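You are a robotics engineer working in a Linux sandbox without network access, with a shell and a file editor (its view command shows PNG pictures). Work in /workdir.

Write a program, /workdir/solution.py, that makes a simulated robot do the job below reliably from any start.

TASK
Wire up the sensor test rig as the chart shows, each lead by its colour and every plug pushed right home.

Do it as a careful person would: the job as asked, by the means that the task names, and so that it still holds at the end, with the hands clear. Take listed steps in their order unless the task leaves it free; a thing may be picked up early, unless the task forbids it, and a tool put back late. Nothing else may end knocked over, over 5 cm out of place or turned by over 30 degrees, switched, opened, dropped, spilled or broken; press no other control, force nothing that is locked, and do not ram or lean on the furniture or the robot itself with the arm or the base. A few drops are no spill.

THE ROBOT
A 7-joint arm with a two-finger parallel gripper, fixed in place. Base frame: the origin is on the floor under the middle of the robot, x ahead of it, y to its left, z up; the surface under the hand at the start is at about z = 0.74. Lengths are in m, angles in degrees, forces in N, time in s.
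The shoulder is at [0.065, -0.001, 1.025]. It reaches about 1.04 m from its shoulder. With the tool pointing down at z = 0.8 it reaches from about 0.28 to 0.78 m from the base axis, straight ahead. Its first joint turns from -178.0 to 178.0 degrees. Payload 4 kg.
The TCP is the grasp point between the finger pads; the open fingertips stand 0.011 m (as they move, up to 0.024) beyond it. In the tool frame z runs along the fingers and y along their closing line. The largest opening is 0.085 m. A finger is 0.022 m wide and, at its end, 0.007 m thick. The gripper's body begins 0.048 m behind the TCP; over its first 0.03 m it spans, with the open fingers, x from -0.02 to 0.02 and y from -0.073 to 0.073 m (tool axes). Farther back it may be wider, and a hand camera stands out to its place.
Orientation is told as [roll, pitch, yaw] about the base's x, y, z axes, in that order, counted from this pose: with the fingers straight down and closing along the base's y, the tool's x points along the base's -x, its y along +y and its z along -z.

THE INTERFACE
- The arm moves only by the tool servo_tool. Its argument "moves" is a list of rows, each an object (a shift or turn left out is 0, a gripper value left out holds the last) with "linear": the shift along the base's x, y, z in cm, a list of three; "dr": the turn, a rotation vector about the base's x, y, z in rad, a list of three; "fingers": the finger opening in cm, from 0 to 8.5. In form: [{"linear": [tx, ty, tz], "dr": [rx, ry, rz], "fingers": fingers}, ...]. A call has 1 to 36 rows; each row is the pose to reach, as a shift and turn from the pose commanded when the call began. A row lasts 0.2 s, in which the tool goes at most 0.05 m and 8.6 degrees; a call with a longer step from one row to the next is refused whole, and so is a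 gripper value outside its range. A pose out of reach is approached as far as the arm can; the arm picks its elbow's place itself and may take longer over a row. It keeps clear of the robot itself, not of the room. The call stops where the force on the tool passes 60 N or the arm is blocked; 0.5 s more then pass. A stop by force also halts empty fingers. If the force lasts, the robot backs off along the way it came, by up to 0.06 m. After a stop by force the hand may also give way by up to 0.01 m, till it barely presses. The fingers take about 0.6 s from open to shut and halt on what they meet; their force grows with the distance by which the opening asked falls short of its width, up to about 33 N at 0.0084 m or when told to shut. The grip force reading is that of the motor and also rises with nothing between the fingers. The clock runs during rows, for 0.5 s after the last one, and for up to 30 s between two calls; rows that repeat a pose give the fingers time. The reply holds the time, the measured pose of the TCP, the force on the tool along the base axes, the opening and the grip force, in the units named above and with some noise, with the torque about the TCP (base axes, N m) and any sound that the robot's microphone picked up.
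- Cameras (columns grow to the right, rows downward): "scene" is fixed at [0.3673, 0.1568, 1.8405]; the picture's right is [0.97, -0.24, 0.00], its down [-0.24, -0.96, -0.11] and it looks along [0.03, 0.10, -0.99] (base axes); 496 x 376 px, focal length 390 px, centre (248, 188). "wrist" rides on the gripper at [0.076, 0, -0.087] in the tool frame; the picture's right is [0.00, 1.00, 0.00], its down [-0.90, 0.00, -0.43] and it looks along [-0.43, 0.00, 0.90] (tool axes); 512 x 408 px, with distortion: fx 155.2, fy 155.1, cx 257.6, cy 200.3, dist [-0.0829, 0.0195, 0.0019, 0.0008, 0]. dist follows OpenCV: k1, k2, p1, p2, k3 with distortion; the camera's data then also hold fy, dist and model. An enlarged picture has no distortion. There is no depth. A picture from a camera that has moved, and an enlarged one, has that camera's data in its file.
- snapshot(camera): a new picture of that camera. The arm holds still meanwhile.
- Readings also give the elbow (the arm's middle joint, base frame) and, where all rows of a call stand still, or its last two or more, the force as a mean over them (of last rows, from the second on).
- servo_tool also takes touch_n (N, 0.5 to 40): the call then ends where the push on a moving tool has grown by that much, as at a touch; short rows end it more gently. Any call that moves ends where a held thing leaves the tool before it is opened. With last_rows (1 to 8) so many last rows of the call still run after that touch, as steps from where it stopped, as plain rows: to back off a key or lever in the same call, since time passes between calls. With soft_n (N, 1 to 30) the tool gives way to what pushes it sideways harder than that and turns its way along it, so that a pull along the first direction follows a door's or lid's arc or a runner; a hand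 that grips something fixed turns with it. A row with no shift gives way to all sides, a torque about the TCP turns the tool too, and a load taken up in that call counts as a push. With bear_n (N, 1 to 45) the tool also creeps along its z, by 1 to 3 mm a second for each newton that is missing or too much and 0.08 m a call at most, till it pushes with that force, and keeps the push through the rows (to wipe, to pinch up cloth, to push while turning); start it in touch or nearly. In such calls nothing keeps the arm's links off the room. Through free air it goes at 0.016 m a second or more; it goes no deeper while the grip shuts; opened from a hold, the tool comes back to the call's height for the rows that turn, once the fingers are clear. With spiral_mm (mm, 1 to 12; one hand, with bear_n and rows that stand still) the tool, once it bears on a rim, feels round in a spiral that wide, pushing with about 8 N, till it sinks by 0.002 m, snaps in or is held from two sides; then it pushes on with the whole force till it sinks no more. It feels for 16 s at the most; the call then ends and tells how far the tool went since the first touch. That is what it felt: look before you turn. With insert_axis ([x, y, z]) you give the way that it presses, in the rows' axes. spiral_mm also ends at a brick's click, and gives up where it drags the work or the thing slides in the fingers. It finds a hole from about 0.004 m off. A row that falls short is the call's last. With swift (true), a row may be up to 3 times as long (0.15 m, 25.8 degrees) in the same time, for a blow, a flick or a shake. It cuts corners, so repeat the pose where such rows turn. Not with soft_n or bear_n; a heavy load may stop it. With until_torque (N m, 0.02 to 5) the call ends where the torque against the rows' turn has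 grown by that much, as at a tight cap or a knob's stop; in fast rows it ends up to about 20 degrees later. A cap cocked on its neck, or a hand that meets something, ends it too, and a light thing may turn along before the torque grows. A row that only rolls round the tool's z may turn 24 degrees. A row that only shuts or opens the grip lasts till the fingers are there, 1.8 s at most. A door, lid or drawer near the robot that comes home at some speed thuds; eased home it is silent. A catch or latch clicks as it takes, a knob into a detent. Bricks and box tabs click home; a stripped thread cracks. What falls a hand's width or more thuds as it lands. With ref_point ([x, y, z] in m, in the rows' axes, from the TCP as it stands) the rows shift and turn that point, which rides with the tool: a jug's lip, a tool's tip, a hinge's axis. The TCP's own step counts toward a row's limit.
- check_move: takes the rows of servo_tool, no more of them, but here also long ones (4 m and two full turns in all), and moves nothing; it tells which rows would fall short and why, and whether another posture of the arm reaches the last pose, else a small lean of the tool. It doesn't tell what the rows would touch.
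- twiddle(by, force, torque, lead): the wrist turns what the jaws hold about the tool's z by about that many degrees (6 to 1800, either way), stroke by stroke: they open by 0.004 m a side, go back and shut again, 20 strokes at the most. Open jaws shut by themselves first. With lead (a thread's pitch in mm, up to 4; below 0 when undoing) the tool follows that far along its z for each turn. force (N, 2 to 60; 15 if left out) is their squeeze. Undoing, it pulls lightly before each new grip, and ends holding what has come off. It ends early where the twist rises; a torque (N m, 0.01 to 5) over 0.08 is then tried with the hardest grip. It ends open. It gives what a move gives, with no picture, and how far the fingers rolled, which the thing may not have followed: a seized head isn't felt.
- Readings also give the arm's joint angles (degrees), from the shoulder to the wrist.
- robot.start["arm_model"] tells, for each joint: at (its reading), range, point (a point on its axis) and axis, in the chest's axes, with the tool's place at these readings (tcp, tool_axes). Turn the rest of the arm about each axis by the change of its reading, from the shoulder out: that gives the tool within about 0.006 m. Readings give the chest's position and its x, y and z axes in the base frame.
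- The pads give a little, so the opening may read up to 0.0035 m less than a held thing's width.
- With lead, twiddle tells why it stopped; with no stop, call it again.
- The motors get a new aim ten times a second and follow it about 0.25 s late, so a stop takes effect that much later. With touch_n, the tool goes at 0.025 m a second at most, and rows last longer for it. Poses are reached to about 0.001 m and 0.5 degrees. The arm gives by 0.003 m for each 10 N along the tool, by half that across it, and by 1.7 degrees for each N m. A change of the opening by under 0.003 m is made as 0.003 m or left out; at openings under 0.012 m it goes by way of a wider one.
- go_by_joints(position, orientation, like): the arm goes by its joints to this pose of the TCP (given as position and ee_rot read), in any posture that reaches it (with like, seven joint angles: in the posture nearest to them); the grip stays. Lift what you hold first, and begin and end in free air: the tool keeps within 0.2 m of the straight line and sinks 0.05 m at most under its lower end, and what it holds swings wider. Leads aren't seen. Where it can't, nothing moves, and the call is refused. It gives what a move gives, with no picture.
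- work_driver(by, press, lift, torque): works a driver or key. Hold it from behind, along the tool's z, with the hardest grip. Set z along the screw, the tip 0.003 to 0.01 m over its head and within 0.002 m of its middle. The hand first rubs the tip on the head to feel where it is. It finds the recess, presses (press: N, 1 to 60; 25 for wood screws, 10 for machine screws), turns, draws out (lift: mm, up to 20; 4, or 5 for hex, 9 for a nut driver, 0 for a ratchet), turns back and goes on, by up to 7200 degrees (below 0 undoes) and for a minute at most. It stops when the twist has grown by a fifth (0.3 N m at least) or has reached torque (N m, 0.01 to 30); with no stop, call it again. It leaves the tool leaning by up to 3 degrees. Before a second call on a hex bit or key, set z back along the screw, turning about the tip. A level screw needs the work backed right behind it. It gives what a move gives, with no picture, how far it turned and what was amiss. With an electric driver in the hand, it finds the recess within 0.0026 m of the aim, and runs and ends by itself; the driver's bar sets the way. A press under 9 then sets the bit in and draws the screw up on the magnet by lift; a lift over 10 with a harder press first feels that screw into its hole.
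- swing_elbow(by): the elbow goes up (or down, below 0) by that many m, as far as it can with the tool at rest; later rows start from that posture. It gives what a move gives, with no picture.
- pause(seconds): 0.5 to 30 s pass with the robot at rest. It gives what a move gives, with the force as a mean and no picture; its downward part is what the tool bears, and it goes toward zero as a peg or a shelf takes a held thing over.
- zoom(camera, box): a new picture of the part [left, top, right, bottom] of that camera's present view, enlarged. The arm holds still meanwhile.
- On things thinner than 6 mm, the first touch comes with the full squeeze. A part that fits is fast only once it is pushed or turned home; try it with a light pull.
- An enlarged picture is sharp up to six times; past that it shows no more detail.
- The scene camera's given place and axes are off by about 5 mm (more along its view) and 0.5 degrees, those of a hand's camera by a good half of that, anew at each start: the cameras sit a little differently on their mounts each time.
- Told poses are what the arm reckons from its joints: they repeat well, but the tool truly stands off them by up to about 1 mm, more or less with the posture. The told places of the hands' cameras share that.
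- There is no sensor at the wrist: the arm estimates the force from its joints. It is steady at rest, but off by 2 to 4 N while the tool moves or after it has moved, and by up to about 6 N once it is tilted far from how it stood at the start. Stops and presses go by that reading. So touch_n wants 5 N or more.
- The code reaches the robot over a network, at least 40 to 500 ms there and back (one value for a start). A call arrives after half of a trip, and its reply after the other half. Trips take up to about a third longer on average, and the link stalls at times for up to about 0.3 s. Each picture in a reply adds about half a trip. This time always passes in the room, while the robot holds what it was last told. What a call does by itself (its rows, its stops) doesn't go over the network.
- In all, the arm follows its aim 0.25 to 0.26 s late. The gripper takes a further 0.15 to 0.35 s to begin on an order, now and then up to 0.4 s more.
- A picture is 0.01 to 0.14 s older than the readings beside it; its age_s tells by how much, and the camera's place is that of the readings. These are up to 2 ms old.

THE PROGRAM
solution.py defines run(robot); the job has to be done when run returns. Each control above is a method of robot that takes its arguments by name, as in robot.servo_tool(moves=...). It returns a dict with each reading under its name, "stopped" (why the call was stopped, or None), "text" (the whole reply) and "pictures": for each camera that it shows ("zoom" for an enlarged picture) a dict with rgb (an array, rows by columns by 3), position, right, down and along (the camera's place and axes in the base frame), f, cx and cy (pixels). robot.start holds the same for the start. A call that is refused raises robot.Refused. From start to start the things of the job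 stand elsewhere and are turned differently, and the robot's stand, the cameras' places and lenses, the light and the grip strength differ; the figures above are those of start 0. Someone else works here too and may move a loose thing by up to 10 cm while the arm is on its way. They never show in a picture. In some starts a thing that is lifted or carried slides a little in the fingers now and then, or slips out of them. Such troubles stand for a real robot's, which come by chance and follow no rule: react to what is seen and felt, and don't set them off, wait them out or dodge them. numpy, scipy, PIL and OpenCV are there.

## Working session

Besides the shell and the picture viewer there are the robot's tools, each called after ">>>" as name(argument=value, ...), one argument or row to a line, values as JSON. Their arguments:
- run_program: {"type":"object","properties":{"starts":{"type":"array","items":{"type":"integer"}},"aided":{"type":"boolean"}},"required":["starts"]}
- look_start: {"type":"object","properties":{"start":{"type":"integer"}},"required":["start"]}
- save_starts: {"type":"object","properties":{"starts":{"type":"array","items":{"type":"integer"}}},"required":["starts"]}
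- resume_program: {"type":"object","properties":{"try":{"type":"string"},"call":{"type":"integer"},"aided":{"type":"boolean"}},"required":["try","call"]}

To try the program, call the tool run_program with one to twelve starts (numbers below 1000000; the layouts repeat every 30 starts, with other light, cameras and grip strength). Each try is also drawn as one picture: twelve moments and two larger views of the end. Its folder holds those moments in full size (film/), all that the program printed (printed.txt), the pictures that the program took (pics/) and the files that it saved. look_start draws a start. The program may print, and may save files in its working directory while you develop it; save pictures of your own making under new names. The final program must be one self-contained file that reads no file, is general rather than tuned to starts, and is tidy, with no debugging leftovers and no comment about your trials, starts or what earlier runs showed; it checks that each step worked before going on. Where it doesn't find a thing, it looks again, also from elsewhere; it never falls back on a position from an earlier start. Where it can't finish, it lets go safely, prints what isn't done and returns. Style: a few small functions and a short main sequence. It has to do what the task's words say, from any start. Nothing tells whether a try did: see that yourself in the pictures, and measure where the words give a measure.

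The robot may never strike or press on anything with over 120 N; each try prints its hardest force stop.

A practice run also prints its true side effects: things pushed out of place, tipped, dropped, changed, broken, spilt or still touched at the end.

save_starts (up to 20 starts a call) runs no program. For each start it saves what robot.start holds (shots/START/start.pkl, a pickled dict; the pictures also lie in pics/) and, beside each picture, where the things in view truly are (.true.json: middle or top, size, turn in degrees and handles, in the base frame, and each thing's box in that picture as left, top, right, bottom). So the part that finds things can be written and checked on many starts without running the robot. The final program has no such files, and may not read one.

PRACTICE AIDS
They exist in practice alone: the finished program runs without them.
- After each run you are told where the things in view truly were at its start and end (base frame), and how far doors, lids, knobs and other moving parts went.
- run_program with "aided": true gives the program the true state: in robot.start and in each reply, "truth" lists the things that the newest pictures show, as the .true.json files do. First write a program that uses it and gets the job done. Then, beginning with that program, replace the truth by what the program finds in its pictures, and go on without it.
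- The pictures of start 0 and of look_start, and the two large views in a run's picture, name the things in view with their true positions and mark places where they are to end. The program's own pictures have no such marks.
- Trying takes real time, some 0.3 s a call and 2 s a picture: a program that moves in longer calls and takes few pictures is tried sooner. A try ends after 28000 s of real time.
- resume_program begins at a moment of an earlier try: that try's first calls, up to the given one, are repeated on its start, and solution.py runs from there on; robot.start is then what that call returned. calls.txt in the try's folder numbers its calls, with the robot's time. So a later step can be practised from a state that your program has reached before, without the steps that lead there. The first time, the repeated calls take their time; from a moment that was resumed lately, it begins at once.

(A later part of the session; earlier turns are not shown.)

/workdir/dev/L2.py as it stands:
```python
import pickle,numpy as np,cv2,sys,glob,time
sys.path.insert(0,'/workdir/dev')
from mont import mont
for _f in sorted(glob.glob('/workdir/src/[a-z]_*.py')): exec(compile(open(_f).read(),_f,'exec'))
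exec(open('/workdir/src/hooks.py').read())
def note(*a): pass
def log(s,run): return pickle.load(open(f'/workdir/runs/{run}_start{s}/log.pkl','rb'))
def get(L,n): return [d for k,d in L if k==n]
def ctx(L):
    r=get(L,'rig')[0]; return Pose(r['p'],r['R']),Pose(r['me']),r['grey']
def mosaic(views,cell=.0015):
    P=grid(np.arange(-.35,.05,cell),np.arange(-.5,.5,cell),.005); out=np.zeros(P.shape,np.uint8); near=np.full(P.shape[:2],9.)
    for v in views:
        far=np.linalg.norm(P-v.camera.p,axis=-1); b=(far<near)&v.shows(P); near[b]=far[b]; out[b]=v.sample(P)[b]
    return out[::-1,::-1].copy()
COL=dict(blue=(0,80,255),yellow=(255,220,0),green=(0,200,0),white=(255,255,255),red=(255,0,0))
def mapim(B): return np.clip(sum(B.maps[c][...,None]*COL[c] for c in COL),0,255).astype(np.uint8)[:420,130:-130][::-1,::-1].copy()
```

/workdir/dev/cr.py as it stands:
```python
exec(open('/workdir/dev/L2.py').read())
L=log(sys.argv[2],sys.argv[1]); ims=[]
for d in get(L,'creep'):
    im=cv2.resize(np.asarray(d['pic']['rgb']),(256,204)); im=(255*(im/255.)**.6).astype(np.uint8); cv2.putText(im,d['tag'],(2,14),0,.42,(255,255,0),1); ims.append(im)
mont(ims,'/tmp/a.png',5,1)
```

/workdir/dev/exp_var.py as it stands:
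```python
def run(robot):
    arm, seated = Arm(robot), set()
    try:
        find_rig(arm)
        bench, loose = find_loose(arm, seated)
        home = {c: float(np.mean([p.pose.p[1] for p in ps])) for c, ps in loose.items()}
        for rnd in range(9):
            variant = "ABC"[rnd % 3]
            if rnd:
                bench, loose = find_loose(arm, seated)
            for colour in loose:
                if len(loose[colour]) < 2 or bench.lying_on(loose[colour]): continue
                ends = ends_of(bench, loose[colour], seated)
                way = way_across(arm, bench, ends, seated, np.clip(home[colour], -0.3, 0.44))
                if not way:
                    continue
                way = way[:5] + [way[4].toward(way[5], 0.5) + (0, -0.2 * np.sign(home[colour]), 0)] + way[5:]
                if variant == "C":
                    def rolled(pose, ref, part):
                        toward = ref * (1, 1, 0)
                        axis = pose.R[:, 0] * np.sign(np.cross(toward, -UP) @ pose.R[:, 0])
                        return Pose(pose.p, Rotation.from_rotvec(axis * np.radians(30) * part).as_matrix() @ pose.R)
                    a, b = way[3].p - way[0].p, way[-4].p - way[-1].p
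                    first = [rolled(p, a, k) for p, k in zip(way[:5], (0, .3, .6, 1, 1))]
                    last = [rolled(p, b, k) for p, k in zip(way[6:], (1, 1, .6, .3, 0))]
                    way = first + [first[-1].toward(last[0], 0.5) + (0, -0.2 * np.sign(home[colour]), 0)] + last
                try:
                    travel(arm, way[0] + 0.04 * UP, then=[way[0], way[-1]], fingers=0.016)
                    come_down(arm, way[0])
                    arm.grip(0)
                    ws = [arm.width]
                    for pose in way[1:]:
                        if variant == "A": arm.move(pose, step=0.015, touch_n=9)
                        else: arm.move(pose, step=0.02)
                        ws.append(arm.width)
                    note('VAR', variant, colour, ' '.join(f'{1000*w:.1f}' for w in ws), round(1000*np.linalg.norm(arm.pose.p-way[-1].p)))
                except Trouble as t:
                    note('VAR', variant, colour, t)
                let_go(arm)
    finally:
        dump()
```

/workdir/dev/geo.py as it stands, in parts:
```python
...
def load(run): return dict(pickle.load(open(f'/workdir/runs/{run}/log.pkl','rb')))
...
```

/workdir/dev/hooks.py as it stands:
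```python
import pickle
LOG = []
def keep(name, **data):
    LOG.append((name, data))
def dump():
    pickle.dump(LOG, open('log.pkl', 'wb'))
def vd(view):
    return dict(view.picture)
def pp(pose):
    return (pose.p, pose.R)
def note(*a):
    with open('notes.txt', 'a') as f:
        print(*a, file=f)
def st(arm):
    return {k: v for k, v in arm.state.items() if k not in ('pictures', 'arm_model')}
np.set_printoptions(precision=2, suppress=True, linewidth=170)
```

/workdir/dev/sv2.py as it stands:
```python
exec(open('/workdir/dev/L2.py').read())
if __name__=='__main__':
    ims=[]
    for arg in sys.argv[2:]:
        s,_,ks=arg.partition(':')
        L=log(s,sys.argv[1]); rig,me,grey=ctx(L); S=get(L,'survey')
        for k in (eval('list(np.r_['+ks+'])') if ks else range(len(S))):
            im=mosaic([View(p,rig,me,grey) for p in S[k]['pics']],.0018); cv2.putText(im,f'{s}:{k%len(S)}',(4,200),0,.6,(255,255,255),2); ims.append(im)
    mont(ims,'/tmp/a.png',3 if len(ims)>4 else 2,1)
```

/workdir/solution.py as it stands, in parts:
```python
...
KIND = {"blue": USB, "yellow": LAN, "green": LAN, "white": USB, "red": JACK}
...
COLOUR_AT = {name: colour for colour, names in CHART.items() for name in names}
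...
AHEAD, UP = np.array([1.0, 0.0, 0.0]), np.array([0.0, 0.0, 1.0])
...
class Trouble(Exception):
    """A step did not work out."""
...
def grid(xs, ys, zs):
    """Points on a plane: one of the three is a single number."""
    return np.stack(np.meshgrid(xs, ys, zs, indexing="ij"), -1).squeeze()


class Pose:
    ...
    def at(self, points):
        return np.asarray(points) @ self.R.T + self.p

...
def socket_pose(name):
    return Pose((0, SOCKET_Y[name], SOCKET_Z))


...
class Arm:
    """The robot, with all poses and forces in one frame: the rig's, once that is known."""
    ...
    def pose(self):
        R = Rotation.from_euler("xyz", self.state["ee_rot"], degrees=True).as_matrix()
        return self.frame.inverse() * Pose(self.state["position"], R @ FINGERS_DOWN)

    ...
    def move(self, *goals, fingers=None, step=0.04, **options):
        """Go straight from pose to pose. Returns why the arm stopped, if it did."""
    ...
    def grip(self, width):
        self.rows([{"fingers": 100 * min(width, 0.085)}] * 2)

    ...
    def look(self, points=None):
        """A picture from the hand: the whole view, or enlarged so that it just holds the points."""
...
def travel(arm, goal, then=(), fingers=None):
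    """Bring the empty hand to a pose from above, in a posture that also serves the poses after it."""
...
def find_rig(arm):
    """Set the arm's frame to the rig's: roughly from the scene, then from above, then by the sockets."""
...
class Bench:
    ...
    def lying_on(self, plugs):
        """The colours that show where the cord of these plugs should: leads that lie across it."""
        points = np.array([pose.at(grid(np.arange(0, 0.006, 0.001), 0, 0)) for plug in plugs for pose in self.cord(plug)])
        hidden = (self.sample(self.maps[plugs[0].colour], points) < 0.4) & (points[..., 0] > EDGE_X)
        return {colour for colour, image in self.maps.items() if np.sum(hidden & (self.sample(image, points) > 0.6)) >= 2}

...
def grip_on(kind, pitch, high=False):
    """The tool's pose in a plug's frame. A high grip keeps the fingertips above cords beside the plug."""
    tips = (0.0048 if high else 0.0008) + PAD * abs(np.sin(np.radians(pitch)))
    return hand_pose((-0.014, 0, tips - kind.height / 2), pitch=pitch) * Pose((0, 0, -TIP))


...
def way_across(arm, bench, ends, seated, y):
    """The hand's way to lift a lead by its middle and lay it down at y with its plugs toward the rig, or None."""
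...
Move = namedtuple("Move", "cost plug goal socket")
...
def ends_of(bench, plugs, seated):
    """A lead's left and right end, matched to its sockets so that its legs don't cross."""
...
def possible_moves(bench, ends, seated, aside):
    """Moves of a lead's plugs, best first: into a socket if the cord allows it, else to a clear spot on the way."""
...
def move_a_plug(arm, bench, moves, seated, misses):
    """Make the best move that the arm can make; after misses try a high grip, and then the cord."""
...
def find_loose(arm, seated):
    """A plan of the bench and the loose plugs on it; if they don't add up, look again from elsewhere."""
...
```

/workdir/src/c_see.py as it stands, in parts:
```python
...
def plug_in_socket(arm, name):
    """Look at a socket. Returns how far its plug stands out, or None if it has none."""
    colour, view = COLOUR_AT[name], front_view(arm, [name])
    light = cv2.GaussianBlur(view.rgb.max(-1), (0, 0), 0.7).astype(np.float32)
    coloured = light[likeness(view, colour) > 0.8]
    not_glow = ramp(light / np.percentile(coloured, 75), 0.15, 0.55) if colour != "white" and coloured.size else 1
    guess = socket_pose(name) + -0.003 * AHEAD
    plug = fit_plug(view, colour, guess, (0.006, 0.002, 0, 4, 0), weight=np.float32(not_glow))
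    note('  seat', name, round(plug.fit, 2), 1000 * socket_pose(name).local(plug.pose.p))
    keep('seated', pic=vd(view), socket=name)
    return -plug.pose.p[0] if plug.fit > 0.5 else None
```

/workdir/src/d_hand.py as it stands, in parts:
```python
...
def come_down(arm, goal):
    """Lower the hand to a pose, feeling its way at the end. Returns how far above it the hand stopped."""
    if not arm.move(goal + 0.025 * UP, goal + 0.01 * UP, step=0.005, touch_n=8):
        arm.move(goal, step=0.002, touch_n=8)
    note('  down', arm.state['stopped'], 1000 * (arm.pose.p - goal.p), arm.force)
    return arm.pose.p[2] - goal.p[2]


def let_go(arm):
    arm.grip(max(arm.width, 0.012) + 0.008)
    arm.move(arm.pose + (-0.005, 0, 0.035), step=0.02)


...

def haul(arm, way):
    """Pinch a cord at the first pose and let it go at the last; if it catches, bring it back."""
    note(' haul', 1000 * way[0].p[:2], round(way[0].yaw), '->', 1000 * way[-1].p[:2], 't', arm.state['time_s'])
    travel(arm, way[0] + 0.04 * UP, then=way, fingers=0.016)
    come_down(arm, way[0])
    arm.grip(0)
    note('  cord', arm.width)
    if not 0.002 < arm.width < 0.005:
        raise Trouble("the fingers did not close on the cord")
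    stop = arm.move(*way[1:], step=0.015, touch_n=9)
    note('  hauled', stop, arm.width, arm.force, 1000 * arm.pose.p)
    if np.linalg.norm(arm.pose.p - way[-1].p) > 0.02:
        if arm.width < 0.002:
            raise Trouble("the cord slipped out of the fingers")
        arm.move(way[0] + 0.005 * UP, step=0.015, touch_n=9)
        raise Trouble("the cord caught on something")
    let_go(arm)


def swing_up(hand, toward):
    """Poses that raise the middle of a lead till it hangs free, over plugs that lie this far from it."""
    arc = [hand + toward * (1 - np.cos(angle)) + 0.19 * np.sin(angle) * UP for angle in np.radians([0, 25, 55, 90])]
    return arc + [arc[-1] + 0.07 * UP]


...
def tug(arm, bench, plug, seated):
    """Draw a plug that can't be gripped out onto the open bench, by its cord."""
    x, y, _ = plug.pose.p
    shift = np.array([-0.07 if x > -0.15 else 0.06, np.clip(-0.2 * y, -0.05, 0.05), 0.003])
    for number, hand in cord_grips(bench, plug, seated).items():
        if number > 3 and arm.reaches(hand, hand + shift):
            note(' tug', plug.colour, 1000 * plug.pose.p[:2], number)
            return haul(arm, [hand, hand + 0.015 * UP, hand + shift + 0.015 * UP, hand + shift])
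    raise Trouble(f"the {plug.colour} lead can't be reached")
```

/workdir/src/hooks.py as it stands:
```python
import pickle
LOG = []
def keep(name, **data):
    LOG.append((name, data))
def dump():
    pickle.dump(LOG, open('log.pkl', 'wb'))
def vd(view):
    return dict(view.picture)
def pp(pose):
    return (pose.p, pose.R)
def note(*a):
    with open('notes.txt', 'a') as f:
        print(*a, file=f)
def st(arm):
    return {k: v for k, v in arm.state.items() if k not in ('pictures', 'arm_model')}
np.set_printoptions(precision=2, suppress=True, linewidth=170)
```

```bash
cd /workdir && python - <<'EOF'
s=open('dev/exp_var.py').read()
s=s.replace('range(9)','range(10)').replace('"ABC"[rnd % 3]','"BC"[rnd % 2]').replace('np.radians(30)','np.radians(35)')
s=s.replace('''                    for pose in way[1:]:
                        if variant == "A": arm.move(pose, step=0.015, touch_n=9)
                        else: arm.move(pose, step=0.02)
                        ws.append(arm.width)
''','''                    for part in (way[1:5], way[5:7], way[7:]):
                        arm.move(*part, step=0.025)
                        ws.append(arm.width)
''').replace(" or bench.lying_on(loose[colour])","")
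s=s.replace("np.clip(home[colour], -0.3, 0.44)","home[colour]").replace("        for rnd in","        home = dict(zip(sorted(home, key=home.get), (-0.3, -0.12, 0.06, 0.24, 0.42)))\n        for rnd in")
s=s.replace("for colour in loose:","for colour in sorted(loose, key=lambda c: -home[c]):")
open('dev/exp_var2.py','w').write(s)
EOF
cat src/[a-z]_*.py src/hooks.py dev/exp_var2.py > solution.py
```

```text
(no output)
```

>>> run_program(
  starts=[0,2,4,13],
  aided=true,
)

```text
start 0: the program ran to its end; ended at 1098 s after 372 calls; force stops 0; side effects: none; picture: runs/017_start0/film.png
truly, at the start (base frame, m): blue lead middle [0.509, 0.111, 0.743]; blue plug middle [0.502, 0.235, 0.744], turned -21.0 degrees; blue plug middle [0.598, 0.197, 0.744], turned -21.0 degrees; yellow lead middle [0.141, 0.551, 0.743]; yellow plug middle [0.222, 0.648, 0.746], turned -64.0 degrees; yellow plug middle [0.267, 0.554, 0.746], turned -64.0 degrees; green lead middle [0.37, 0.298, 0.743]; green plug middle [0.434, 0.414, 0.746], turned -60.0 degrees; green plug middle [0.486, 0.324, 0.746], turned -60.0 degrees; white lead middle [0.207, 0.362, 0.743]; white plug middle [0.292, 0.452, 0.744], turned -68.0 degrees; white plug middle [0.331, 0.356, 0.744], turned -68.0 degrees; red lead middle [0.694, 0.014, 0.743]; red plug middle [0.691, 0.138, 0.745], turned -23.0 degrees; red plug middle [0.786, 0.098, 0.745], turned -23.0 degrees
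truly, at the end (base frame, m): blue lead middle [0.542, 0.327, 0.794]; blue plug middle [0.434, 0.286, 0.747], turned -43.0 degrees; blue plug middle [0.503, 0.227, 0.748], turned -52.0 degrees; yellow lead middle [0.198, 0.676, 0.745]; yellow plug middle [0.133, 0.591, 0.746], turned -17.0 degrees; yellow plug middle [0.17, 0.554, 0.746], turned -30.0 degrees; green lead middle [0.442, 0.432, 0.793]; green plug middle [0.344, 0.411, 0.748], turned -35.0 degrees; green plug middle [0.371, 0.342, 0.748], turned -53.0 degrees; white lead middle [0.14, 0.395, 0.743]; white plug middle [0.218, 0.482, 0.744], turned -64.0 degrees; white plug middle [0.26, 0.42, 0.744], turned -59.0 degrees; red lead middle [0.528, 0.068, 0.743]; red plug middle [0.603, 0.141, 0.745], turned -78.0 degrees; red plug middle [0.658, 0.09, 0.745], turned -67.0 degrees

start 2: the program ran to its end; ended at 712 s after 233 calls; force stops 0; side effects: none; picture: runs/017_start2/film.png
truly, at the start (base frame, m): blue lead middle [0.383, 0.146, 0.743]; blue plug middle [0.487, 0.215, 0.745], turned -80.0 degrees; blue plug middle [0.503, 0.11, 0.744], turned -82.0 degrees; yellow lead middle [0.15, 0.35, 0.742]; yellow plug middle [0.239, 0.44, 0.746], turned -69.0 degrees; yellow plug middle [0.276, 0.343, 0.746], turned -69.0 degrees; green lead middle [0.448, 0.176, 0.745]; green plug middle [0.467, 0.299, 0.746], turned -35.0 degrees; green plug middle [0.558, 0.244, 0.746], turned -35.0 degrees; white lead middle [0.415, 0.256, 0.743]; white plug middle [0.476, 0.364, 0.744], turned -54.0 degrees; white plug middle [0.537, 0.28, 0.744], turned -54.0 degrees; red lead middle [0.684, -0.03, 0.743]; red plug middle [0.761, 0.068, 0.745], turned -63.0 degrees; red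 plug middle [0.808, -0.025, 0.745], turned -63.0 degrees
truly, at the end (base frame, m): blue lead middle [0.383, 0.142, 0.742]; blue plug middle [0.485, 0.214, 0.744], turned -77.0 degrees; blue plug middle [0.503, 0.11, 0.744], turned -82.0 degrees; yellow lead middle [0.152, 0.35, 0.742]; yellow plug middle [0.238, 0.44, 0.746], turned -69.0 degrees; yellow plug middle [0.279, 0.344, 0.746], turned -71.0 degrees; green lead middle [0.503, 0.372, 0.779]; green plug middle [0.439, 0.275, 0.749], turned -13.0 degrees; green plug middle [0.516, 0.258, 0.754], turned -34.0 degrees; white lead middle [0.444, 0.344, 0.743]; white plug middle [0.33, 0.394, 0.744], turned -94.0 degrees; white plug middle [0.333, 0.32, 0.744], turned -104.0 degrees; red lead middle [0.684, -0.03, 0.743]; red plug middle [0.761, 0.068, 0.745], turned -63.0 degrees; red plug middle [0.808, -0.025, 0.745], turned -63.0 degrees; wiring chart middle [0.679, 0.575, 0.873], turned -36.0 degrees

start 4: the program ran to its end; ended at 1148 s after 371 calls; force stops 0; side effects: none; picture: runs/017_start4/film.png
truly, at the start (base frame, m): blue lead middle [0.606, 0.066, 0.744]; blue plug middle [0.597, 0.189, 0.744], turned -20.0 degrees; blue plug middle [0.694, 0.153, 0.744], turned -20.0 degrees; yellow lead middle [0.321, 0.426, 0.743]; yellow plug middle [0.384, 0.523, 0.746], turned -48.0 degrees; yellow plug middle [0.453, 0.446, 0.746], turned -48.0 degrees; green lead middle [0.473, 0.192, 0.743]; green plug middle [0.514, 0.311, 0.746], turned -43.0 degrees; green plug middle [0.59, 0.24, 0.746], turned -43.0 degrees; white lead middle [0.317, 0.317, 0.743]; white plug middle [0.412, 0.398, 0.744], turned -74.0 degrees; white plug middle [0.44, 0.298, 0.744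], turned -74.0 degrees; red lead middle [0.606, -0.035, 0.742]; red plug middle [0.607, 0.09, 0.745], turned -25.0 degrees; red plug middle [0.701, 0.045, 0.745], turned -26.0 degrees
truly, at the end (base frame, m): blue lead middle [0.531, 0.112, 0.743]; blue plug middle [0.574, 0.233, 0.744], turned -45.0 degrees; blue plug middle [0.628, 0.164, 0.744], turned -26.0 degrees; yellow lead middle [0.157, 0.47, 0.743]; yellow plug middle [0.191, 0.58, 0.746], turned -37.0 degrees; yellow plug middle [0.27, 0.53, 0.746], turned -23.0 degrees; green lead middle [0.388, 0.238, 0.744]; green plug middle [0.448, 0.346, 0.746], turned -57.0 degrees; green plug middle [0.493, 0.287, 0.746], turned -37.0 degrees; white lead middle [0.298, 0.36, 0.743]; white plug middle [0.324, 0.469, 0.744], turned -43.0 degrees; white plug middle [0.401, 0.436, 0.744], turned -32.0 degrees; red lead middle [0.606, -0.035, 0.742]; red plug middle [0.607, 0.09, 0.745], turned -25.0 degrees; red plug middle [0.701, 0.045, 0.745], turned -26.0 degrees

start 13: the program ran to its end; ended at 752 s after 247 calls; force stops 0; side effects: none; picture: runs/017_start13/film.png
truly, at the start (base frame, m): blue lead middle [0.464, -0.001, 0.744]; blue plug middle [0.466, 0.121, 0.745], turned -28.0 degrees; blue plug middle [0.561, 0.08, 0.744], turned -26.0 degrees; yellow lead middle [0.234, 0.354, 0.743]; yellow plug middle [0.329, 0.437, 0.746], turned -73.0 degrees; yellow plug middle [0.359, 0.338, 0.746], turned -73.0 degrees; green lead middle [0.438, 0.095, 0.743]; green plug middle [0.486, 0.208, 0.746], turned -50.0 degrees; green plug middle [0.557, 0.14, 0.746], turned -43.0 degrees; white lead middle [0.464, 0.144, 0.743]; white plug middle [0.467, 0.27, 0.744],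 turned -31.0 degrees; white plug middle [0.561, 0.219, 0.744], turned -23.0 degrees; red lead middle [0.593, -0.017, 0.743]; red plug middle [0.65, 0.094, 0.745], turned -52.0 degrees; red plug middle [0.714, 0.012, 0.745], turned -52.0 degrees; wiring chart middle [0.686, 0.482, 0.873], turned -33.0 degrees
truly, at the end (base frame, m): blue lead middle [0.499, 0.267, 0.747]; blue plug middle [0.538, 0.211, 0.744], turned 72.0 degrees; blue plug middle [0.583, 0.158, 0.744], turned 20.0 degrees; yellow lead middle [0.229, 0.243, 0.746]; yellow plug middle [0.258, 0.349, 0.746], turned -45.0 degrees; yellow plug middle [0.318, 0.331, 0.746], turned -26.0 degrees; green lead middle [0.363, 0.124, 0.744]; green plug middle [0.399, 0.24, 0.746], turned -54.0 degrees; green plug middle [0.478, 0.174, 0.746], turned -30.0 degrees; white lead middle [0.243, 0.25, 0.743]; white plug middle [0.296, 0.359, 0.744], turned -58.0 degrees; white plug middle [0.361, 0.281, 0.744], turned -42.0 degrees; red lead middle [0.593, -0.017, 0.743]; red plug middle [0.65, 0.094, 0.745], turned -52.0 degrees; red plug middle [0.714, 0.012, 0.745], turned -52.0 degrees; wiring chart middle [0.686, 0.482, 0.873], turned -33.0 degrees
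```

```bash
cd /workdir && python - <<'EOF'
import glob,collections
for v in 'BC':
    for d in sorted(glob.glob('runs/017_*')):
        out=[]
        for l in open(d+'/notes.txt'):
            w=l.split()
            if w[:2]==['VAR',v]:
                try: out.append(f"{w[2][0]}{w[3]}>{float(w[6]):.1f}"+('' if int(w[7])<5 else '!'+w[7]))
                except: out.append(w[2][0]+'?')
        print(v,d,' '.join(out))
EOF
```

```text
B runs/017_start0 y3.5>3.3 w3.3>2.9 g3.5>2.9 b3.5>2.9 r3.5>3.3 y3.5>3.5 w3.3>2.0 b3.3>2.9 r3.3>3.3 r3.3>3.3 r3.3>3.3 r3.5>3.5
B runs/017_start13 y3.3>2.6 w3.3>3.3 g3.3>2.6 y3.3>3.3 y2.6>2.6
B runs/017_start2 w3.6>2.9 g0.0>0.0 w3.6>3.1 g3.6>3.6 g3.1>3.1
B runs/017_start4 y3.2>2.4 w3.6>3.2 g3.2>2.8 b2.4>2.4 y3.2>3.2 w3.2>3.2 g3.2>2.8 w3.2>3.2 g3.2>2.8 w3.2>3.2 g3.6>3.6 w3.2>3.2
C runs/017_start0 y3.3>2.9!238 w3.5>3.5!249 g3.3>3.3!263 b3.3>2.9!252 r3.3>3.3!231 y2.9>2.9!252 w3.3>3.3!260 b3.3>3.3!256 r3.3>3.3!231 r3.3>3.3!225 r3.3>3.3!234 r3.5>3.5!236
C runs/017_start13 y3.3>2.6!284 w3.3>3.3 g3.3>2.6 y3.3>3.3!278 y3.3>3.3!342
C runs/017_start2 w2.9>2.9!256 g2.9>2.9!261 w2.9>3.1!302 g3.1>3.1!256 g2.9>2.9!292
C runs/017_start4 y3.2>3.2!209 w3.2>3.2!225 g3.2>3.2!230 y2.8>2.8!205 w3.2>3.2!225 g3.2>3.2!227 w3.2>3.2!230 g3.2>3.2!228 w3.2>3.2!236 g2.8>2.8!222 w3.2>3.2!224
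```

```bash
cd /workdir && python dev/sv2.py 017 0:2,4,6,8 2:2,4,6 4:2,4,6,8 13:2,4,6,8
```

```text
(no output)
```

View /tmp/a.png

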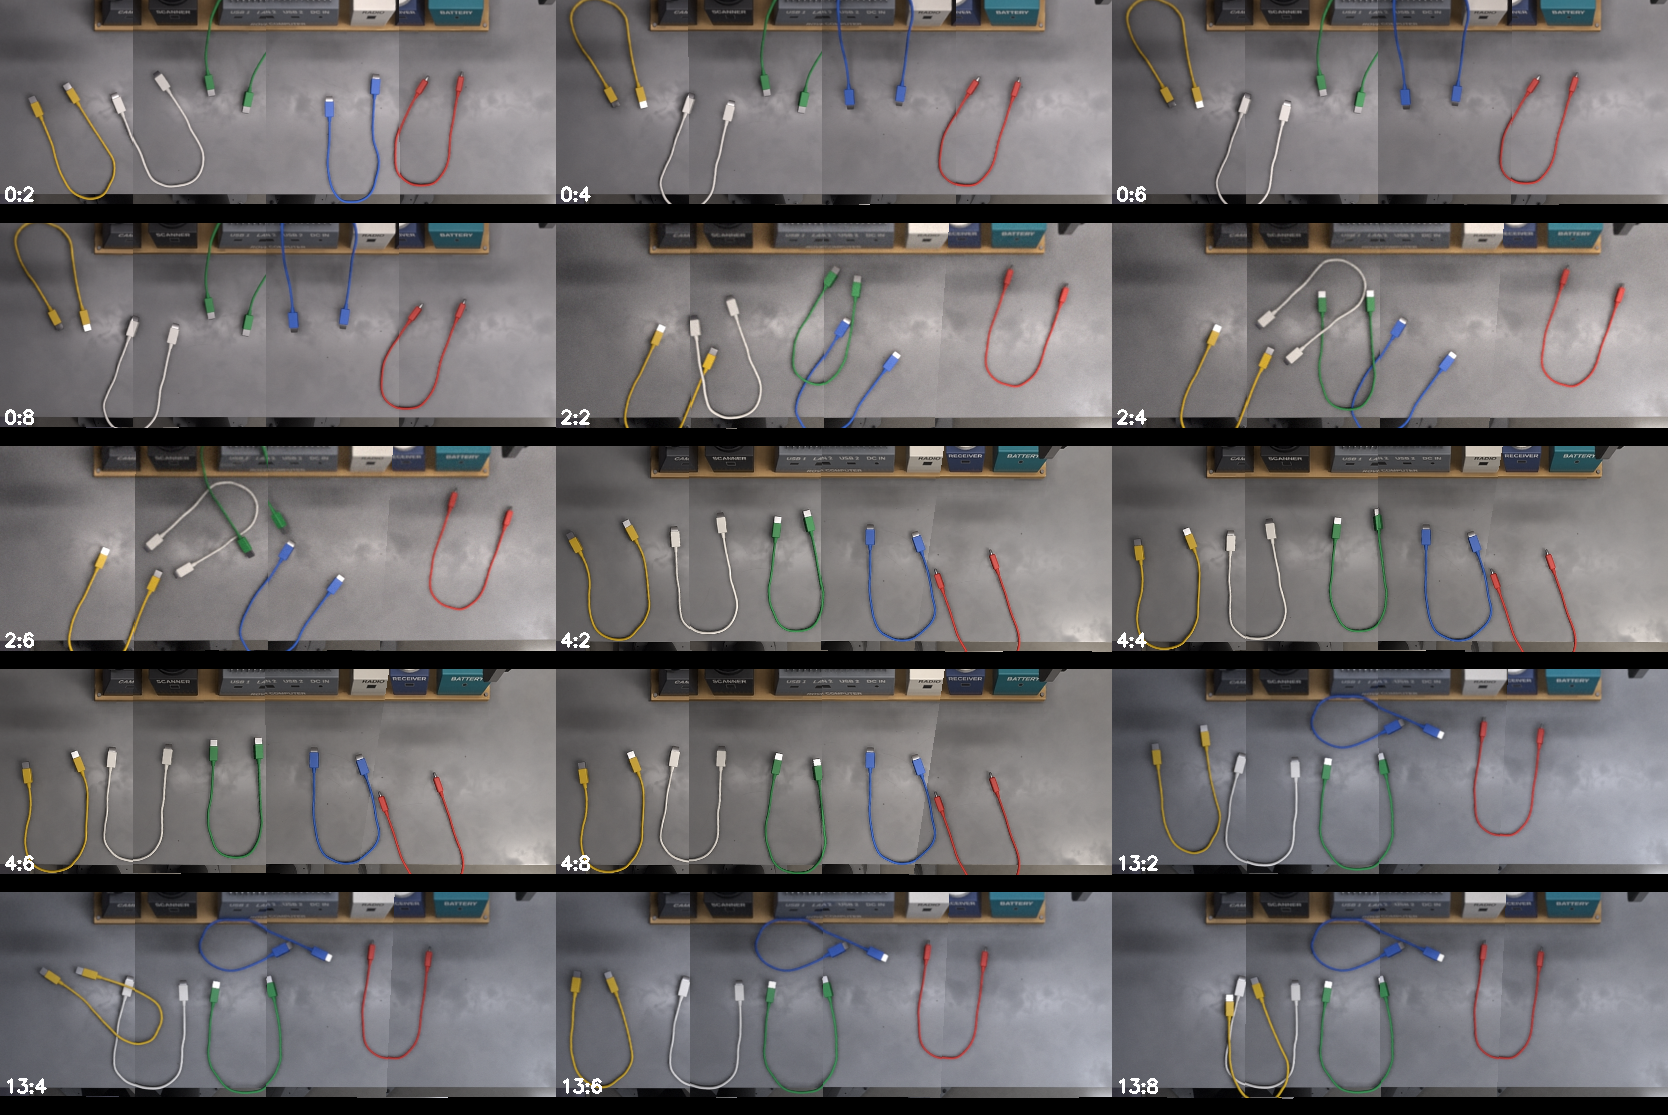

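```bash
cd /workdir && ls shots | tr '\n' ' '; ls dev; tail -3 runs/017_start0/calls.txt | cut -c1-200; tail -2 runs/017_start2/calls.txt | cut -c1-200; tail -2 runs/017_start13/calls.txt | cut -c1-200; grep -n "held thing" runs/014_start0/calls.txt | cut -c1-200; awk '$0 ~ /91[0-9]\.[0-9]/' runs/014_start0/calls.txt | cut -c1-150 | head
```

```text
0 1 10 11 12 13 14 15 16 17 18 19 2 3 4 5 6 7 8 9 L.py
L2.py
base.py
collect.py
cr.py
exp1.py
exp2.py
exp_creep.py
exp_var.py
exp_var2.py
geo.py
hooks.py
ih.py
ih2.py
kin.py
mont.py
p1_core.py
p2_rig.py
p3_plugs.py
plans.pkl
rigs.pkl
sv.py
sv2.py
t1.py
t10.py
t11.py
t12.py
t13.py
t14.py
t15.py
t16.py
t17.py
t18.py
t2.py
t3.py
t4.py
t5.py
t6.py
t7.py
t8.py
t9.py
370 1095.7 s servo_tool
371 1096.9 s servo_tool
372 1097.8 s servo_tool
232 711.8 s servo_tool
233 712.0 s zoom
246 751.8 s servo_tool
247 752.0 s zoom
261 911.3 s servo_tool
262 912.4 s servo_tool
263 914.2 s servo_tool
```

```bash
cd /workdir && python - <<'EOF'
import re
s=open('src/d_hand.py').read()
old=s[s.index('def haul(arm, way):'):s.index('def swing_up')]
new='''def haul(arm, way, **pace):
    """Pinch a cord at the first pose and let it go at the last; if that fails, bring it back."""
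    note(' haul', 1000 * way[0].p[:2], round(way[0].yaw), '->', 1000 * way[-1].p[:2], 't', arm.state['time_s'])
    travel(arm, way[0] + 0.04 * UP, then=way, fingers=0.016)
    come_down(arm, way[0])
    arm.grip(0)
    note('  cord', arm.width)
    if not 0.002 < arm.width < 0.005:
        raise Trouble("the fingers did not close on the cord")
    stop = arm.move(*way[1:], step=0.025, **pace)
    note('  hauled', stop, arm.width, arm.force, 1000 * arm.pose.p)
    if np.linalg.norm(arm.pose.p - way[-1].p) > 0.02:
        if arm.width < 0.002:
            raise Trouble("the cord slipped out of the fingers")
        arm.move(way[0] + 0.005 * UP, step=0.015, touch_n=9)
        raise Trouble("the cord caught on something")
    let_go(arm)


'''
s=s.replace(old,new).replace("hand + shift + 0.015 * UP, hand + shift])","hand + shift + 0.015 * UP, hand + shift], touch_n=9)")
open('src/d_hand.py','w').write(s)
s=open('src/c_see.py').read()
s=s.replace("if plug.fit > 0.5 else None","if plug.fit > 0.58 else None")
open('src/c_see.py','w').write(s)
EOF
cat > dev/resume_tail.py <<'EOF'

class Resumed:
    def __init__(self, robot):
        import glob
        self._r = robot
        st0 = dict(robot.start)
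        s = pickle.load(open('/workdir/shots/START/start.pkl', 'rb'))
        self.start = {**s, **{k: v for k, v in st0.items() if k not in ('pictures', 'arm_model')}}
        if 'position' not in st0:
            self.start.update({k: v for k, v in robot.pause(seconds=0.5).items() if k != 'pictures'})
    def __getattr__(self, name):
        return getattr(self._r, name)
_run = run
def run(robot):
    _run(Resumed(robot))
EOF
cat > rbuild.sh <<'EOF'
cd /workdir; cat src/[a-z]_*.py src/hooks.py $2 > solution.py; sed "s/START/$1/" dev/resume_tail.py >> solution.py
EOF
sh rbuild.sh 0
```

```text
(no output)
```

>>> resume_program(
  try="017_start0",
  call=372,
  aided=true,
)

```text
start 0: the program ran to its end; ended at 4259 s after 1274 calls; force stops 0; side effects: none; picture: runs/018_start0/film.png
truly, at the start (base frame, m): blue lead middle [0.509, 0.111, 0.743]; blue plug middle [0.502, 0.235, 0.744], turned -21.0 degrees; blue plug middle [0.598, 0.197, 0.744], turned -21.0 degrees; yellow lead middle [0.141, 0.551, 0.743]; yellow plug middle [0.222, 0.648, 0.746], turned -64.0 degrees; yellow plug middle [0.267, 0.554, 0.746], turned -64.0 degrees; green lead middle [0.37, 0.298, 0.743]; green plug middle [0.434, 0.414, 0.746], turned -60.0 degrees; green plug middle [0.486, 0.324, 0.746], turned -60.0 degrees; white lead middle [0.207, 0.362, 0.743]; white plug middle [0.292, 0.452, 0.744], turned -68.0 degrees; white plug middle [0.331, 0.356, 0.744], turned -68.0 degrees; red lead middle [0.694, 0.014, 0.743]; red plug middle [0.691, 0.138, 0.745], turned -23.0 degrees; red plug middle [0.786, 0.098, 0.745], turned -23.0 degrees
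truly, at the end (base frame, m): blue lead middle [0.548, 0.333, 0.799]; blue plug middle [0.448, 0.307, 0.749], turned -37.0 degrees; blue plug middle [0.503, 0.226, 0.748], turned -52.0 degrees; yellow lead middle [0.198, 0.676, 0.745]; yellow plug middle [0.133, 0.591, 0.746], turned -16.0 degrees; yellow plug middle [0.17, 0.554, 0.746], turned -31.0 degrees; green lead middle [0.442, 0.432, 0.793]; green plug middle [0.344, 0.411, 0.748], turned -35.0 degrees; green plug middle [0.371, 0.342, 0.748], turned -53.0 degrees; white lead middle [0.517, 0.215, 0.762]; white plug middle [0.52, 0.357, 0.783], turned -45.0 degrees; white plug middle [0.66, 0.218, 0.783], turned -45.0 degrees; red lead middle [0.568, 0.175, 0.761]; red plug middle [0.549, 0.33, 0.782], turned -45.0 degrees; red plug middle [0.722, 0.156, 0.782], turned -45.0 degrees; parcel tape roll middle [0.99, -0.099, 0.764], turned 135.0 degrees
Not plugged in: CAMERA, SCANNER, USB 1, LAN 1, LAN 2, RADIO
```

```bash
cd /workdir && grep -E "LEAD|move|haul|TROUBLE|tug|STOP|loose|short|hover|rig|push|grip" runs/018_start0/notes.txt | cut -c1-200 | head -120
```

```text
rig [502.05 395.95 739.28] 44.907024917146735 10
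loose [] b0.96(-138,-29,-175) b0.88(-131,-118,170) y0.91(-132,395,-150) y0.81(-131,345,-165) g0.90(-141,56,170) g0.89(-110,122,-170) w0.92(-137,183,-15) w0.78(-128,255,-20) r0.94(-98,-258,-35) r0.94(-
LEAD blue True 0.4
 TROUBLE the blue lead can't be reached
loose [] b0.96(-138,-30,-175) b0.89(-132,-118,170) y0.90(-132,395,-150) y0.81(-131,345,-165) g0.91(-110,122,-170) g0.90(-141,56,170) w0.91(-137,183,-15) w0.79(-127,255,-20) r0.94(-97,-259,-35) r0.94(-
LEAD blue True 0.4
 TROUBLE the blue lead can't be reached
loose [] b0.95(-138,-29,-175) b0.88(-132,-118,170) y0.90(-132,395,-150) y0.81(-131,345,-165) g0.90(-142,56,170) g0.90(-111,121,-170) w0.93(-137,183,-15) w0.79(-128,255,-20) r0.94(-97,-259,-35) r0.94(-
LEAD blue True 0.4
 TROUBLE the blue lead can't be reached
loose [] b0.96(-139,-30,-175) b0.89(-132,-118,170) y0.90(-131,395,-150) y0.82(-131,345,-165) g0.91(-110,122,-170) g0.91(-142,56,170) w0.93(-137,183,-15) w0.78(-127,255,-20) r0.94(-98,-258,-35) r0.94(-
LEAD blue True 0.4
 TROUBLE the blue lead can't be reached
loose [] b0.96(-139,-30,-175) b0.89(-132,-118,170) y0.90(-132,395,-150) y0.80(-131,345,-165) g0.90(-111,121,-170) g0.90(-141,55,170) w0.94(-137,183,-15) w0.79(-128,255,-20) r0.94(-96,-256,-30) r0.94(-
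LEAD blue True 0.4
 TROUBLE the blue lead can't be reached
loose [] b0.96(-138,-29,-175) b0.89(-131,-118,170) y0.90(-132,395,-150) y0.80(-131,345,-165) g0.91(-141,56,170) g0.90(-110,122,-170) w0.91(-139,184,-15) w0.79(-128,255,-20) r0.94(-97,-259,-35) r0.94(-
LEAD blue True 0.4
 TROUBLE the blue lead can't be reached
loose [] b0.95(-138,-30,-175) b0.89(-132,-118,170) y0.89(-131,396,-150) y0.80(-132,345,-165) g0.90(-111,121,-170) g0.89(-141,55,170) w0.93(-137,183,-15) w0.81(-127,255,-20) r0.94(-93,-330,-20) r0.94(-
LEAD blue True 0.4
 TROUBLE the blue lead can't be reached
loose [] b0.96(-138,-29,-175) b0.89(-132,-118,170) y0.90(-132,395,-150) y0.81(-131,345,-165) g0.90(-111,121,-170) g0.90(-141,55,170) w0.93(-137,183,-15) w0.79(-128,255,-20) r0.94(-97,-258,-35) r0.94(-
LEAD blue True 0.4
 TROUBLE the blue lead can't be reached
loose [] b0.95(-138,-29,-175) b0.89(-132,-118,170) y0.90(-132,395,-150) y0.80(-131,345,-165) g0.90(-141,55,170) g0.90(-111,121,-170) w0.93(-137,183,-15) w0.78(-127,254,-20) r0.94(-97,-259,-35) r0.94(-
LEAD green True -0.38
 TROUBLE the green lead can't be reached
loose [] b0.97(-138,-29,-175) b0.88(-131,-118,170) y0.90(-132,395,-150) y0.81(-131,345,-165) g0.91(-141,55,170) g0.90(-111,121,-170) w0.92(-137,186,-10) w0.79(-127,254,-20) r0.94(-96,-256,-30) r0.94(-
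LEAD green True -0.38
 TROUBLE the green lead can't be reached
loose [] b0.97(-138,-30,-175) b0.88(-132,-118,170) y0.90(-131,395,-150) y0.81(-131,345,-165) g0.91(-141,56,170) g0.90(-110,122,-170) w0.94(-137,184,-15) w0.79(-128,255,-20) r0.94(-92,-330,-20) r0.94(-
LEAD green True -0.38
 TROUBLE the green lead can't be reached
loose [] b0.95(-138,-30,-175) b0.89(-131,-118,170) y0.90(-132,395,-150) y0.81(-131,345,-165) g0.90(-111,121,-170) g0.90(-141,55,170) w0.94(-137,183,-15) w0.80(-127,255,-20) r0.94(-97,-259,-35) r0.94(-
LEAD green True -0.38
 TROUBLE the green lead can't be reached
loose [] b0.95(-138,-30,-175) b0.89(-132,-118,170) y0.90(-132,395,-150) y0.80(-131,345,-165) g0.89(-111,121,-170) g0.89(-142,56,170) w0.93(-137,183,-15) w0.78(-128,255,-20) r0.94(-96,-256,-30) r0.94(-
LEAD green True -0.38
 TROUBLE the green lead can't be reached
loose [] b0.97(-138,-30,-175) b0.88(-132,-118,170) y0.90(-131,395,-150) y0.80(-131,345,-165) g0.89(-141,56,170) g0.89(-110,122,-170) w0.92(-138,184,-15) w0.77(-126,254,-20) r0.95(-98,-258,-35) r0.94(-
LEAD green True -0.38
 TROUBLE the green lead can't be reached
loose [] b0.95(-138,-30,-175) b0.89(-131,-118,170) y0.90(-132,395,-150) y0.81(-131,345,-165) g0.90(-110,122,-170) g0.90(-141,56,170) w0.94(-137,184,-15) w0.79(-127,255,-20) r0.95(-98,-258,-35) r0.94(-
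LEAD green True -0.38
 TROUBLE the green lead can't be reached
loose [] b0.96(-138,-30,-175) b0.89(-131,-118,170) y0.90(-132,395,-150) y0.81(-131,345,-165) g0.91(-110,122,-170) g0.90(-141,56,170) w0.92(-137,183,-15) w0.79(-128,255,-20) r0.94(-97,-259,-35) r0.94(-
LEAD green True -0.38
 TROUBLE the green lead can't be reached
loose [] b0.95(-138,-30,-175) b0.89(-131,-118,170) y0.91(-132,395,-150) y0.81(-131,345,-165) g0.92(-111,121,-170) g0.90(-141,55,170) w0.94(-137,183,-15) w0.78(-126,254,-20) r0.94(-93,-330,-20) r0.94(-
LEAD white True 0.36
 move white [-125.84  254.21] -20 -> [-45. 330.] cost -1.3 pitch 15 t 1680.6
  hover 0.87 [ 83.3  38.3   6.  104.3  17.1  29.6 112.1]
  grip 0.0161 [ 0.28 -0.85 -0.1 ]
loose [] b0.96(-139,-30,-175) b0.89(-132,-118,170) y0.90(-132,395,-150) y0.81(-131,345,-165) g0.90(-111,121,-170) g0.90(-142,56,170) w0.97(-43,330,-0) w0.94(-139,184,-15) r0.94(-96,-256,-30) r0.94(-93
LEAD white True 0.36
 haul [-267.3   318.73] -129 -> [-265.  360.] t 1733.0
  hauled None 0.0033 [-2.26 -1.14  1.3 ] [-265.54  360.2    27.42]
loose [] b0.96(-138,-30,-175) b0.89(-132,-118,170) y0.92(-132,395,-150) y0.82(-131,345,-165) g0.90(-111,121,-170) g0.90(-141,55,170) w0.97(-85,368,-20) w0.80(-90,309,10) r0.94(-93,-330,-20) r0.94(-97,
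LEAD blue False None
 TROUBLE the blue lead can't be reached
loose [] b0.97(-138,-29,-175) b0.89(-132,-118,170) y0.92(-132,395,-150) y0.82(-131,345,-165) g0.90(-110,121,-170) g0.90(-141,55,170) w0.97(-85,368,-20) w0.80(-89,309,10) r0.95(-97,-259,-35) r0.93(-92,
LEAD blue False None
 TROUBLE the blue lead can't be reached
loose [] b0.95(-138,-29,-175) b0.88(-132,-118,170) y0.92(-132,395,-150) y0.83(-131,345,-165) g0.91(-111,121,-170) g0.90(-142,56,170) w0.97(-85,368,-20) w0.81(-89,309,10) r0.94(-98,-258,-35) r0.94(-93,
LEAD blue False None
 TROUBLE the blue lead can't be reached
loose [] b0.96(-138,-30,-175) b0.89(-132,-118,170) y0.91(-132,395,-150) y0.81(-131,345,-165) g0.90(-142,56,170) g0.90(-111,121,-170) w0.97(-85,368,-20) w0.79(-89,309,10) r0.94(-96,-256,-30) r0.93(-92,
LEAD blue False None
 TROUBLE the blue lead can't be reached
loose [] b0.95(-138,-29,-175) b0.89(-132,-118,170) y0.91(-132,395,-150) y0.82(-131,345,-165) g0.92(-111,121,-170) g0.91(-141,55,170) w0.98(-85,368,-20) w0.80(-90,309,10) r0.94(-98,-258,-35) r0.93(-93,
LEAD blue False None
 TROUBLE the blue lead can't be reached
loose [] b0.95(-138,-30,-175) b0.89(-132,-118,170) y0.91(-132,395,-150) y0.82(-131,345,-165) g0.91(-142,56,170) g0.90(-111,121,-170) w0.98(-85,368,-20) w0.80(-91,309,10) r0.94(-98,-258,-35) r0.94(-93,
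LEAD blue False None
 TROUBLE the blue lead can't be reached
loose [] b0.95(-138,-30,-175) b0.89(-132,-118,170) y0.91(-132,395,-150) y0.82(-131,345,-165) g0.90(-141,56,170) g0.90(-111,121,-170) w0.98(-85,368,-20) w0.80(-91,309,10) r0.94(-97,-258,-35) r0.94(-92,
LEAD blue False None
 TROUBLE the blue lead can't be reached
loose [] b0.96(-138,-30,-175) b0.88(-132,-118,170) y0.92(-132,395,-150) y0.83(-131,345,-165) g0.91(-111,121,-170) g0.90(-141,55,170) w0.97(-85,368,-20) w0.80(-89,309,10) r0.94(-93,-330,-20) r0.94(-96,
LEAD blue False None
 TROUBLE the blue lead can't be reached
loose [] b0.96(-138,-30,-175) b0.89(-131,-118,170) y0.92(-132,395,-150) y0.82(-131,345,-165) g0.90(-111,120,-170) g0.89(-142,55,170) w0.97(-85,368,-20) w0.80(-89,309,10) r0.94(-93,-330,-20) r0.94(-98,
LEAD blue False None
 TROUBLE the blue lead can't be reached
loose [] b0.96(-138,-30,-175) b0.89(-132,-118,170) y0.92(-132,395,-150) y0.82(-131,345,-165) g0.90(-142,56,170) g0.90(-111,121,-170) w0.97(-85,368,-20) w0.80(-91,309,10) r0.94(-95,-257,-30) r0.94(-93,
LEAD blue False None
 TROUBLE the blue lead can't be reached
loose [] b0.94(-138,-30,-175) b0.88(-131,-118,170) y0.91(-132,395,-150) y0.82(-131,345,-165) g0.90(-111,121,-170) g0.89(-142,56,170) w0.97(-85,368,-20) w0.80(-89,309,10) r0.94(-93,-330,-20) r0.93(-98,
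LEAD green False None
 TROUBLE the green lead can't be reached
loose [] b0.96(-138,-30,-175) b0.89(-132,-118,170) y0.92(-132,395,-150) y0.82(-131,345,-165) g0.91(-111,121,-170) g0.90(-141,55,170) w0.97(-85,368,-20) w0.80(-89,309,10) r0.94(-98,-258,-35) r0.94(-93,
LEAD green False None
 TROUBLE the green lead can't be reached
loose [] b0.95(-138,-29,-175) b0.89(-131,-118,170) y0.91(-131,395,-150) y0.83(-131,345,-165) g0.90(-111,121,-170) g0.89(-141,55,170) w0.97(-85,368,-20) w0.79(-89,309,10) r0.95(-97,-258,-35) r0.94(-92,
LEAD green False None
 TROUBLE the green lead can't be reached
loose [] b0.96(-138,-30,-175) b0.89(-132,-118,170) y0.91(-132,395,-150) y0.82(-131,345,-165) g0.90(-141,55,170) g0.89(-111,121,-170) w0.97(-85,368,-20) w0.80(-89,309,10) r0.94(-96,-256,-30) r0.94(-93,
LEAD green False None
 TROUBLE the green lead can't be reached
loose [] b0.95(-138,-29,-175) b0.89(-132,-118,170) y0.91(-131,395,-150) y0.81(-131,345,-165) g0.91(-110,122,-170) g0.91(-142,56,170) w0.97(-85,368,-20) w0.78(-88,309,10) r0.94(-92,-330,-20) r0.94(-96,
LEAD green False None
 TROUBLE the green lead can't be reached
loose [] b0.96(-138,-30,-175) b0.89(-131,-118,170) y0.90(-132,395,-150) y0.82(-131,345,-165) g0.91(-141,55,170) g0.90(-111,121,-170) w0.96(-86,368,-20) w0.80(-89,309,10) r0.94(-96,-256,-30) r0.93(-92,
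LEAD green False None
 TROUBLE the green lead can't be reached
loose [] b0.95(-138,-30,-175) b0.89(-131,-118,170) y0.92(-132,395,-150) y0.82(-131,345,-165) g0.90(-111,121,-170) g0.90(-141,55,170) w0.97(-85,368,-20) w0.81(-89,309,10) r0.94(-97,-259,-35) r0.94(-93,
LEAD green False None
 TROUBLE the green lead can't be reached
loose [] b0.96(-138,-30,-175) b0.89(-132,-118,170) y0.92(-132,395,-150) y0.84(-131,345,-165) g0.92(-141,55,170) g0.91(-111,121,-170) w0.97(-86,368,-20) w0.80(-91,309,10) r0.94(-96,-256,-30) r0.93(-93,
LEAD green False None
 TROUBLE the green lead can't be reached
loose [] b0.96(-138,-29,-175) b0.89(-131,-118,170) y0.92(-132,395,-150) y0.83(-131,345,-165) g0.90(-142,56,170) g0.90(-111,121,-170) w0.97(-85,368,-20) w0.82(-90,309,10) r0.94(-97,-259,-35) r0.93(-92,
LEAD green False None
 TROUBLE the green lead can't be reached
loose [] b0.95(-138,-30,-175) b0.89(-132,-118,170) y0.92(-132,395,-150) y0.83(-131,345,-165) g0.91(-111,121,-170) g0.90(-141,55,170) w0.98(-85,368,-20) w0.79(-91,309,10) r0.94(-97,-259,-35) r0.93(-93,
LEAD green False None
 TROUBLE the green lead can't be reached
loose [] b0.96(-139,-30,-175) b0.89(-132,-118,170) y0.92(-132,395,-150) y0.82(-131,345,-165) g0.90(-110,121,-170) g0.89(-141,56,170) w0.97(-85,368,-20) w0.81(-90,309,10) r0.94(-97,-258,-35) r0.94(-92,
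LEAD red False None
```

```bash
cd /workdir && cat > dev/exp_flip.py <<'EOF'

def run(robot):
    arm, seated = Arm(robot), set()
    try:
        find_rig(arm)
        for colour, y in (("green", -0.06), ("blue", -0.2)):
            bench, loose = find_loose(arm, seated)
            for plug in loose[colour][:1]:
                travel(arm, plug.pose * grip_on(KIND[colour], 15) + 0.04 * UP, fingers=0.05)
                keep('creep', pic=vd(arm.look(plug.pose.at(grid([-0.04, 0.02], [-0.02, 0.02], 0)))), tag=colour + ' before')
            ends = [e._replace(side=-e.side) for e in ends_of(bench, loose[colour], seated)]
            haul(arm, way_across(arm, bench, ends, seated, y))
            bench, loose = find_loose(arm, seated)
            for plug in loose[colour]:
                travel(arm, plug.pose * grip_on(KIND[colour], 15) + 0.04 * UP, fingers=0.05)
                keep('creep', pic=vd(arm.look(plug.pose.at(grid([-0.04, 0.02], [-0.02, 0.02], 0)))), tag=colour + ' flipped')
            for k in range(2):
                bench, loose = find_loose(arm, seated)
                ends = ends_of(bench, loose[colour], seated)
                moves = possible_moves(bench, ends, seated, None)
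                if colour == 'blue':
                    e = ends[0] if ends[0].plug else ends[1]
                    moves = [Move(0, e.plug, socket_pose('USB 2'), 'USB 2')]
                    COLOUR_AT['USB 2'] = 'blue'
                try:
                    move_a_plug(arm, bench, moves, seated, 0)
                except Trouble as t:
                    note('TROUBLE', t); let_go(arm)
                if colour == 'blue': break
    finally:
        dump()
EOF
cat src/[a-z]_*.py src/hooks.py dev/exp_flip.py > solution.py
```

```text
(no output)
```

>>> run_program(
  starts=[4],
  aided=true,
)

```text
start 4: the program crashed; ended at 125 s after 34 calls; force stops 0; side effects: none; picture: runs/019_start4/film.png
truly, at the start (base frame, m): blue lead middle [0.606, 0.066, 0.744]; blue plug middle [0.597, 0.189, 0.744], turned -20.0 degrees; blue plug middle [0.694, 0.153, 0.744], turned -20.0 degrees; yellow lead middle [0.321, 0.426, 0.743]; yellow plug middle [0.384, 0.523, 0.746], turned -48.0 degrees; yellow plug middle [0.453, 0.446, 0.746], turned -48.0 degrees; green lead middle [0.473, 0.192, 0.743]; green plug middle [0.514, 0.311, 0.746], turned -43.0 degrees; green plug middle [0.59, 0.24, 0.746], turned -43.0 degrees; white lead middle [0.317, 0.317, 0.743]; white plug middle [0.412, 0.398, 0.744], turned -74.0 degrees; white plug middle [0.44, 0.298, 0.744], turned -74.0 degrees; red lead middle [0.606, -0.035, 0.742]; red plug middle [0.607, 0.09, 0.745], turned -25.0 degrees; red plug middle [0.701, 0.045, 0.745], turned -26.0 degrees
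truly, at the end (base frame, m): blue lead middle [0.606, 0.066, 0.744]; blue plug middle [0.597, 0.189, 0.744], turned -20.0 degrees; blue plug middle [0.694, 0.153, 0.744], turned -20.0 degrees; yellow lead middle [0.321, 0.426, 0.743]; yellow plug middle [0.384, 0.523, 0.746], turned -48.0 degrees; yellow plug middle [0.453, 0.446, 0.746], turned -48.0 degrees; green lead middle [0.473, 0.192, 0.743]; green plug middle [0.514, 0.311, 0.746], turned -43.0 degrees; green plug middle [0.59, 0.24, 0.746], turned -43.0 degrees; white lead middle [0.317, 0.317, 0.743]; white plug middle [0.412, 0.398, 0.744], turned -74.0 degrees; white plug middle [0.44, 0.298, 0.744], turned -74.0 degrees; red lead middle [0.606, -0.035, 0.742]; red plug middle [0.607, 0.09, 0.745], turned -25.0 degrees; red plug middle [0.701, 0.045, 0.745], turned -26.0 degrees; wiring chart middle [0.832, 0.492, 0.873], turned -31.0 degrees
Traceback (most recent call last):
  File "solution.py", line 1088, in run
    haul(arm, way_across(arm, bench, ends, seated, y))
    ~~~~^^^^^^^^^^^^^^^^^^^^^^^^^^^^^^^^^^^^^^^^^^^^^^
  File "solution.py", line 793, in haul
    note(' haul', 1000 * way[0].p[:2], round(way[0].yaw), '->', 1000 * way[-1].p[:2], 't', arm.state['time_s'])
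                         ~~~^^^
TypeError: 'NoneType' object is not subscriptable
```

```bash
cd /workdir && grep -E "move|haul|TROUBLE|push|seat|grip|inhand" runs/019_start4/notes.txt | sed 's/stopped in row[^;]*;[^[]*got//' | cut -c1-170; python dev/cr.py 019 4
```

```text
(no output)
```

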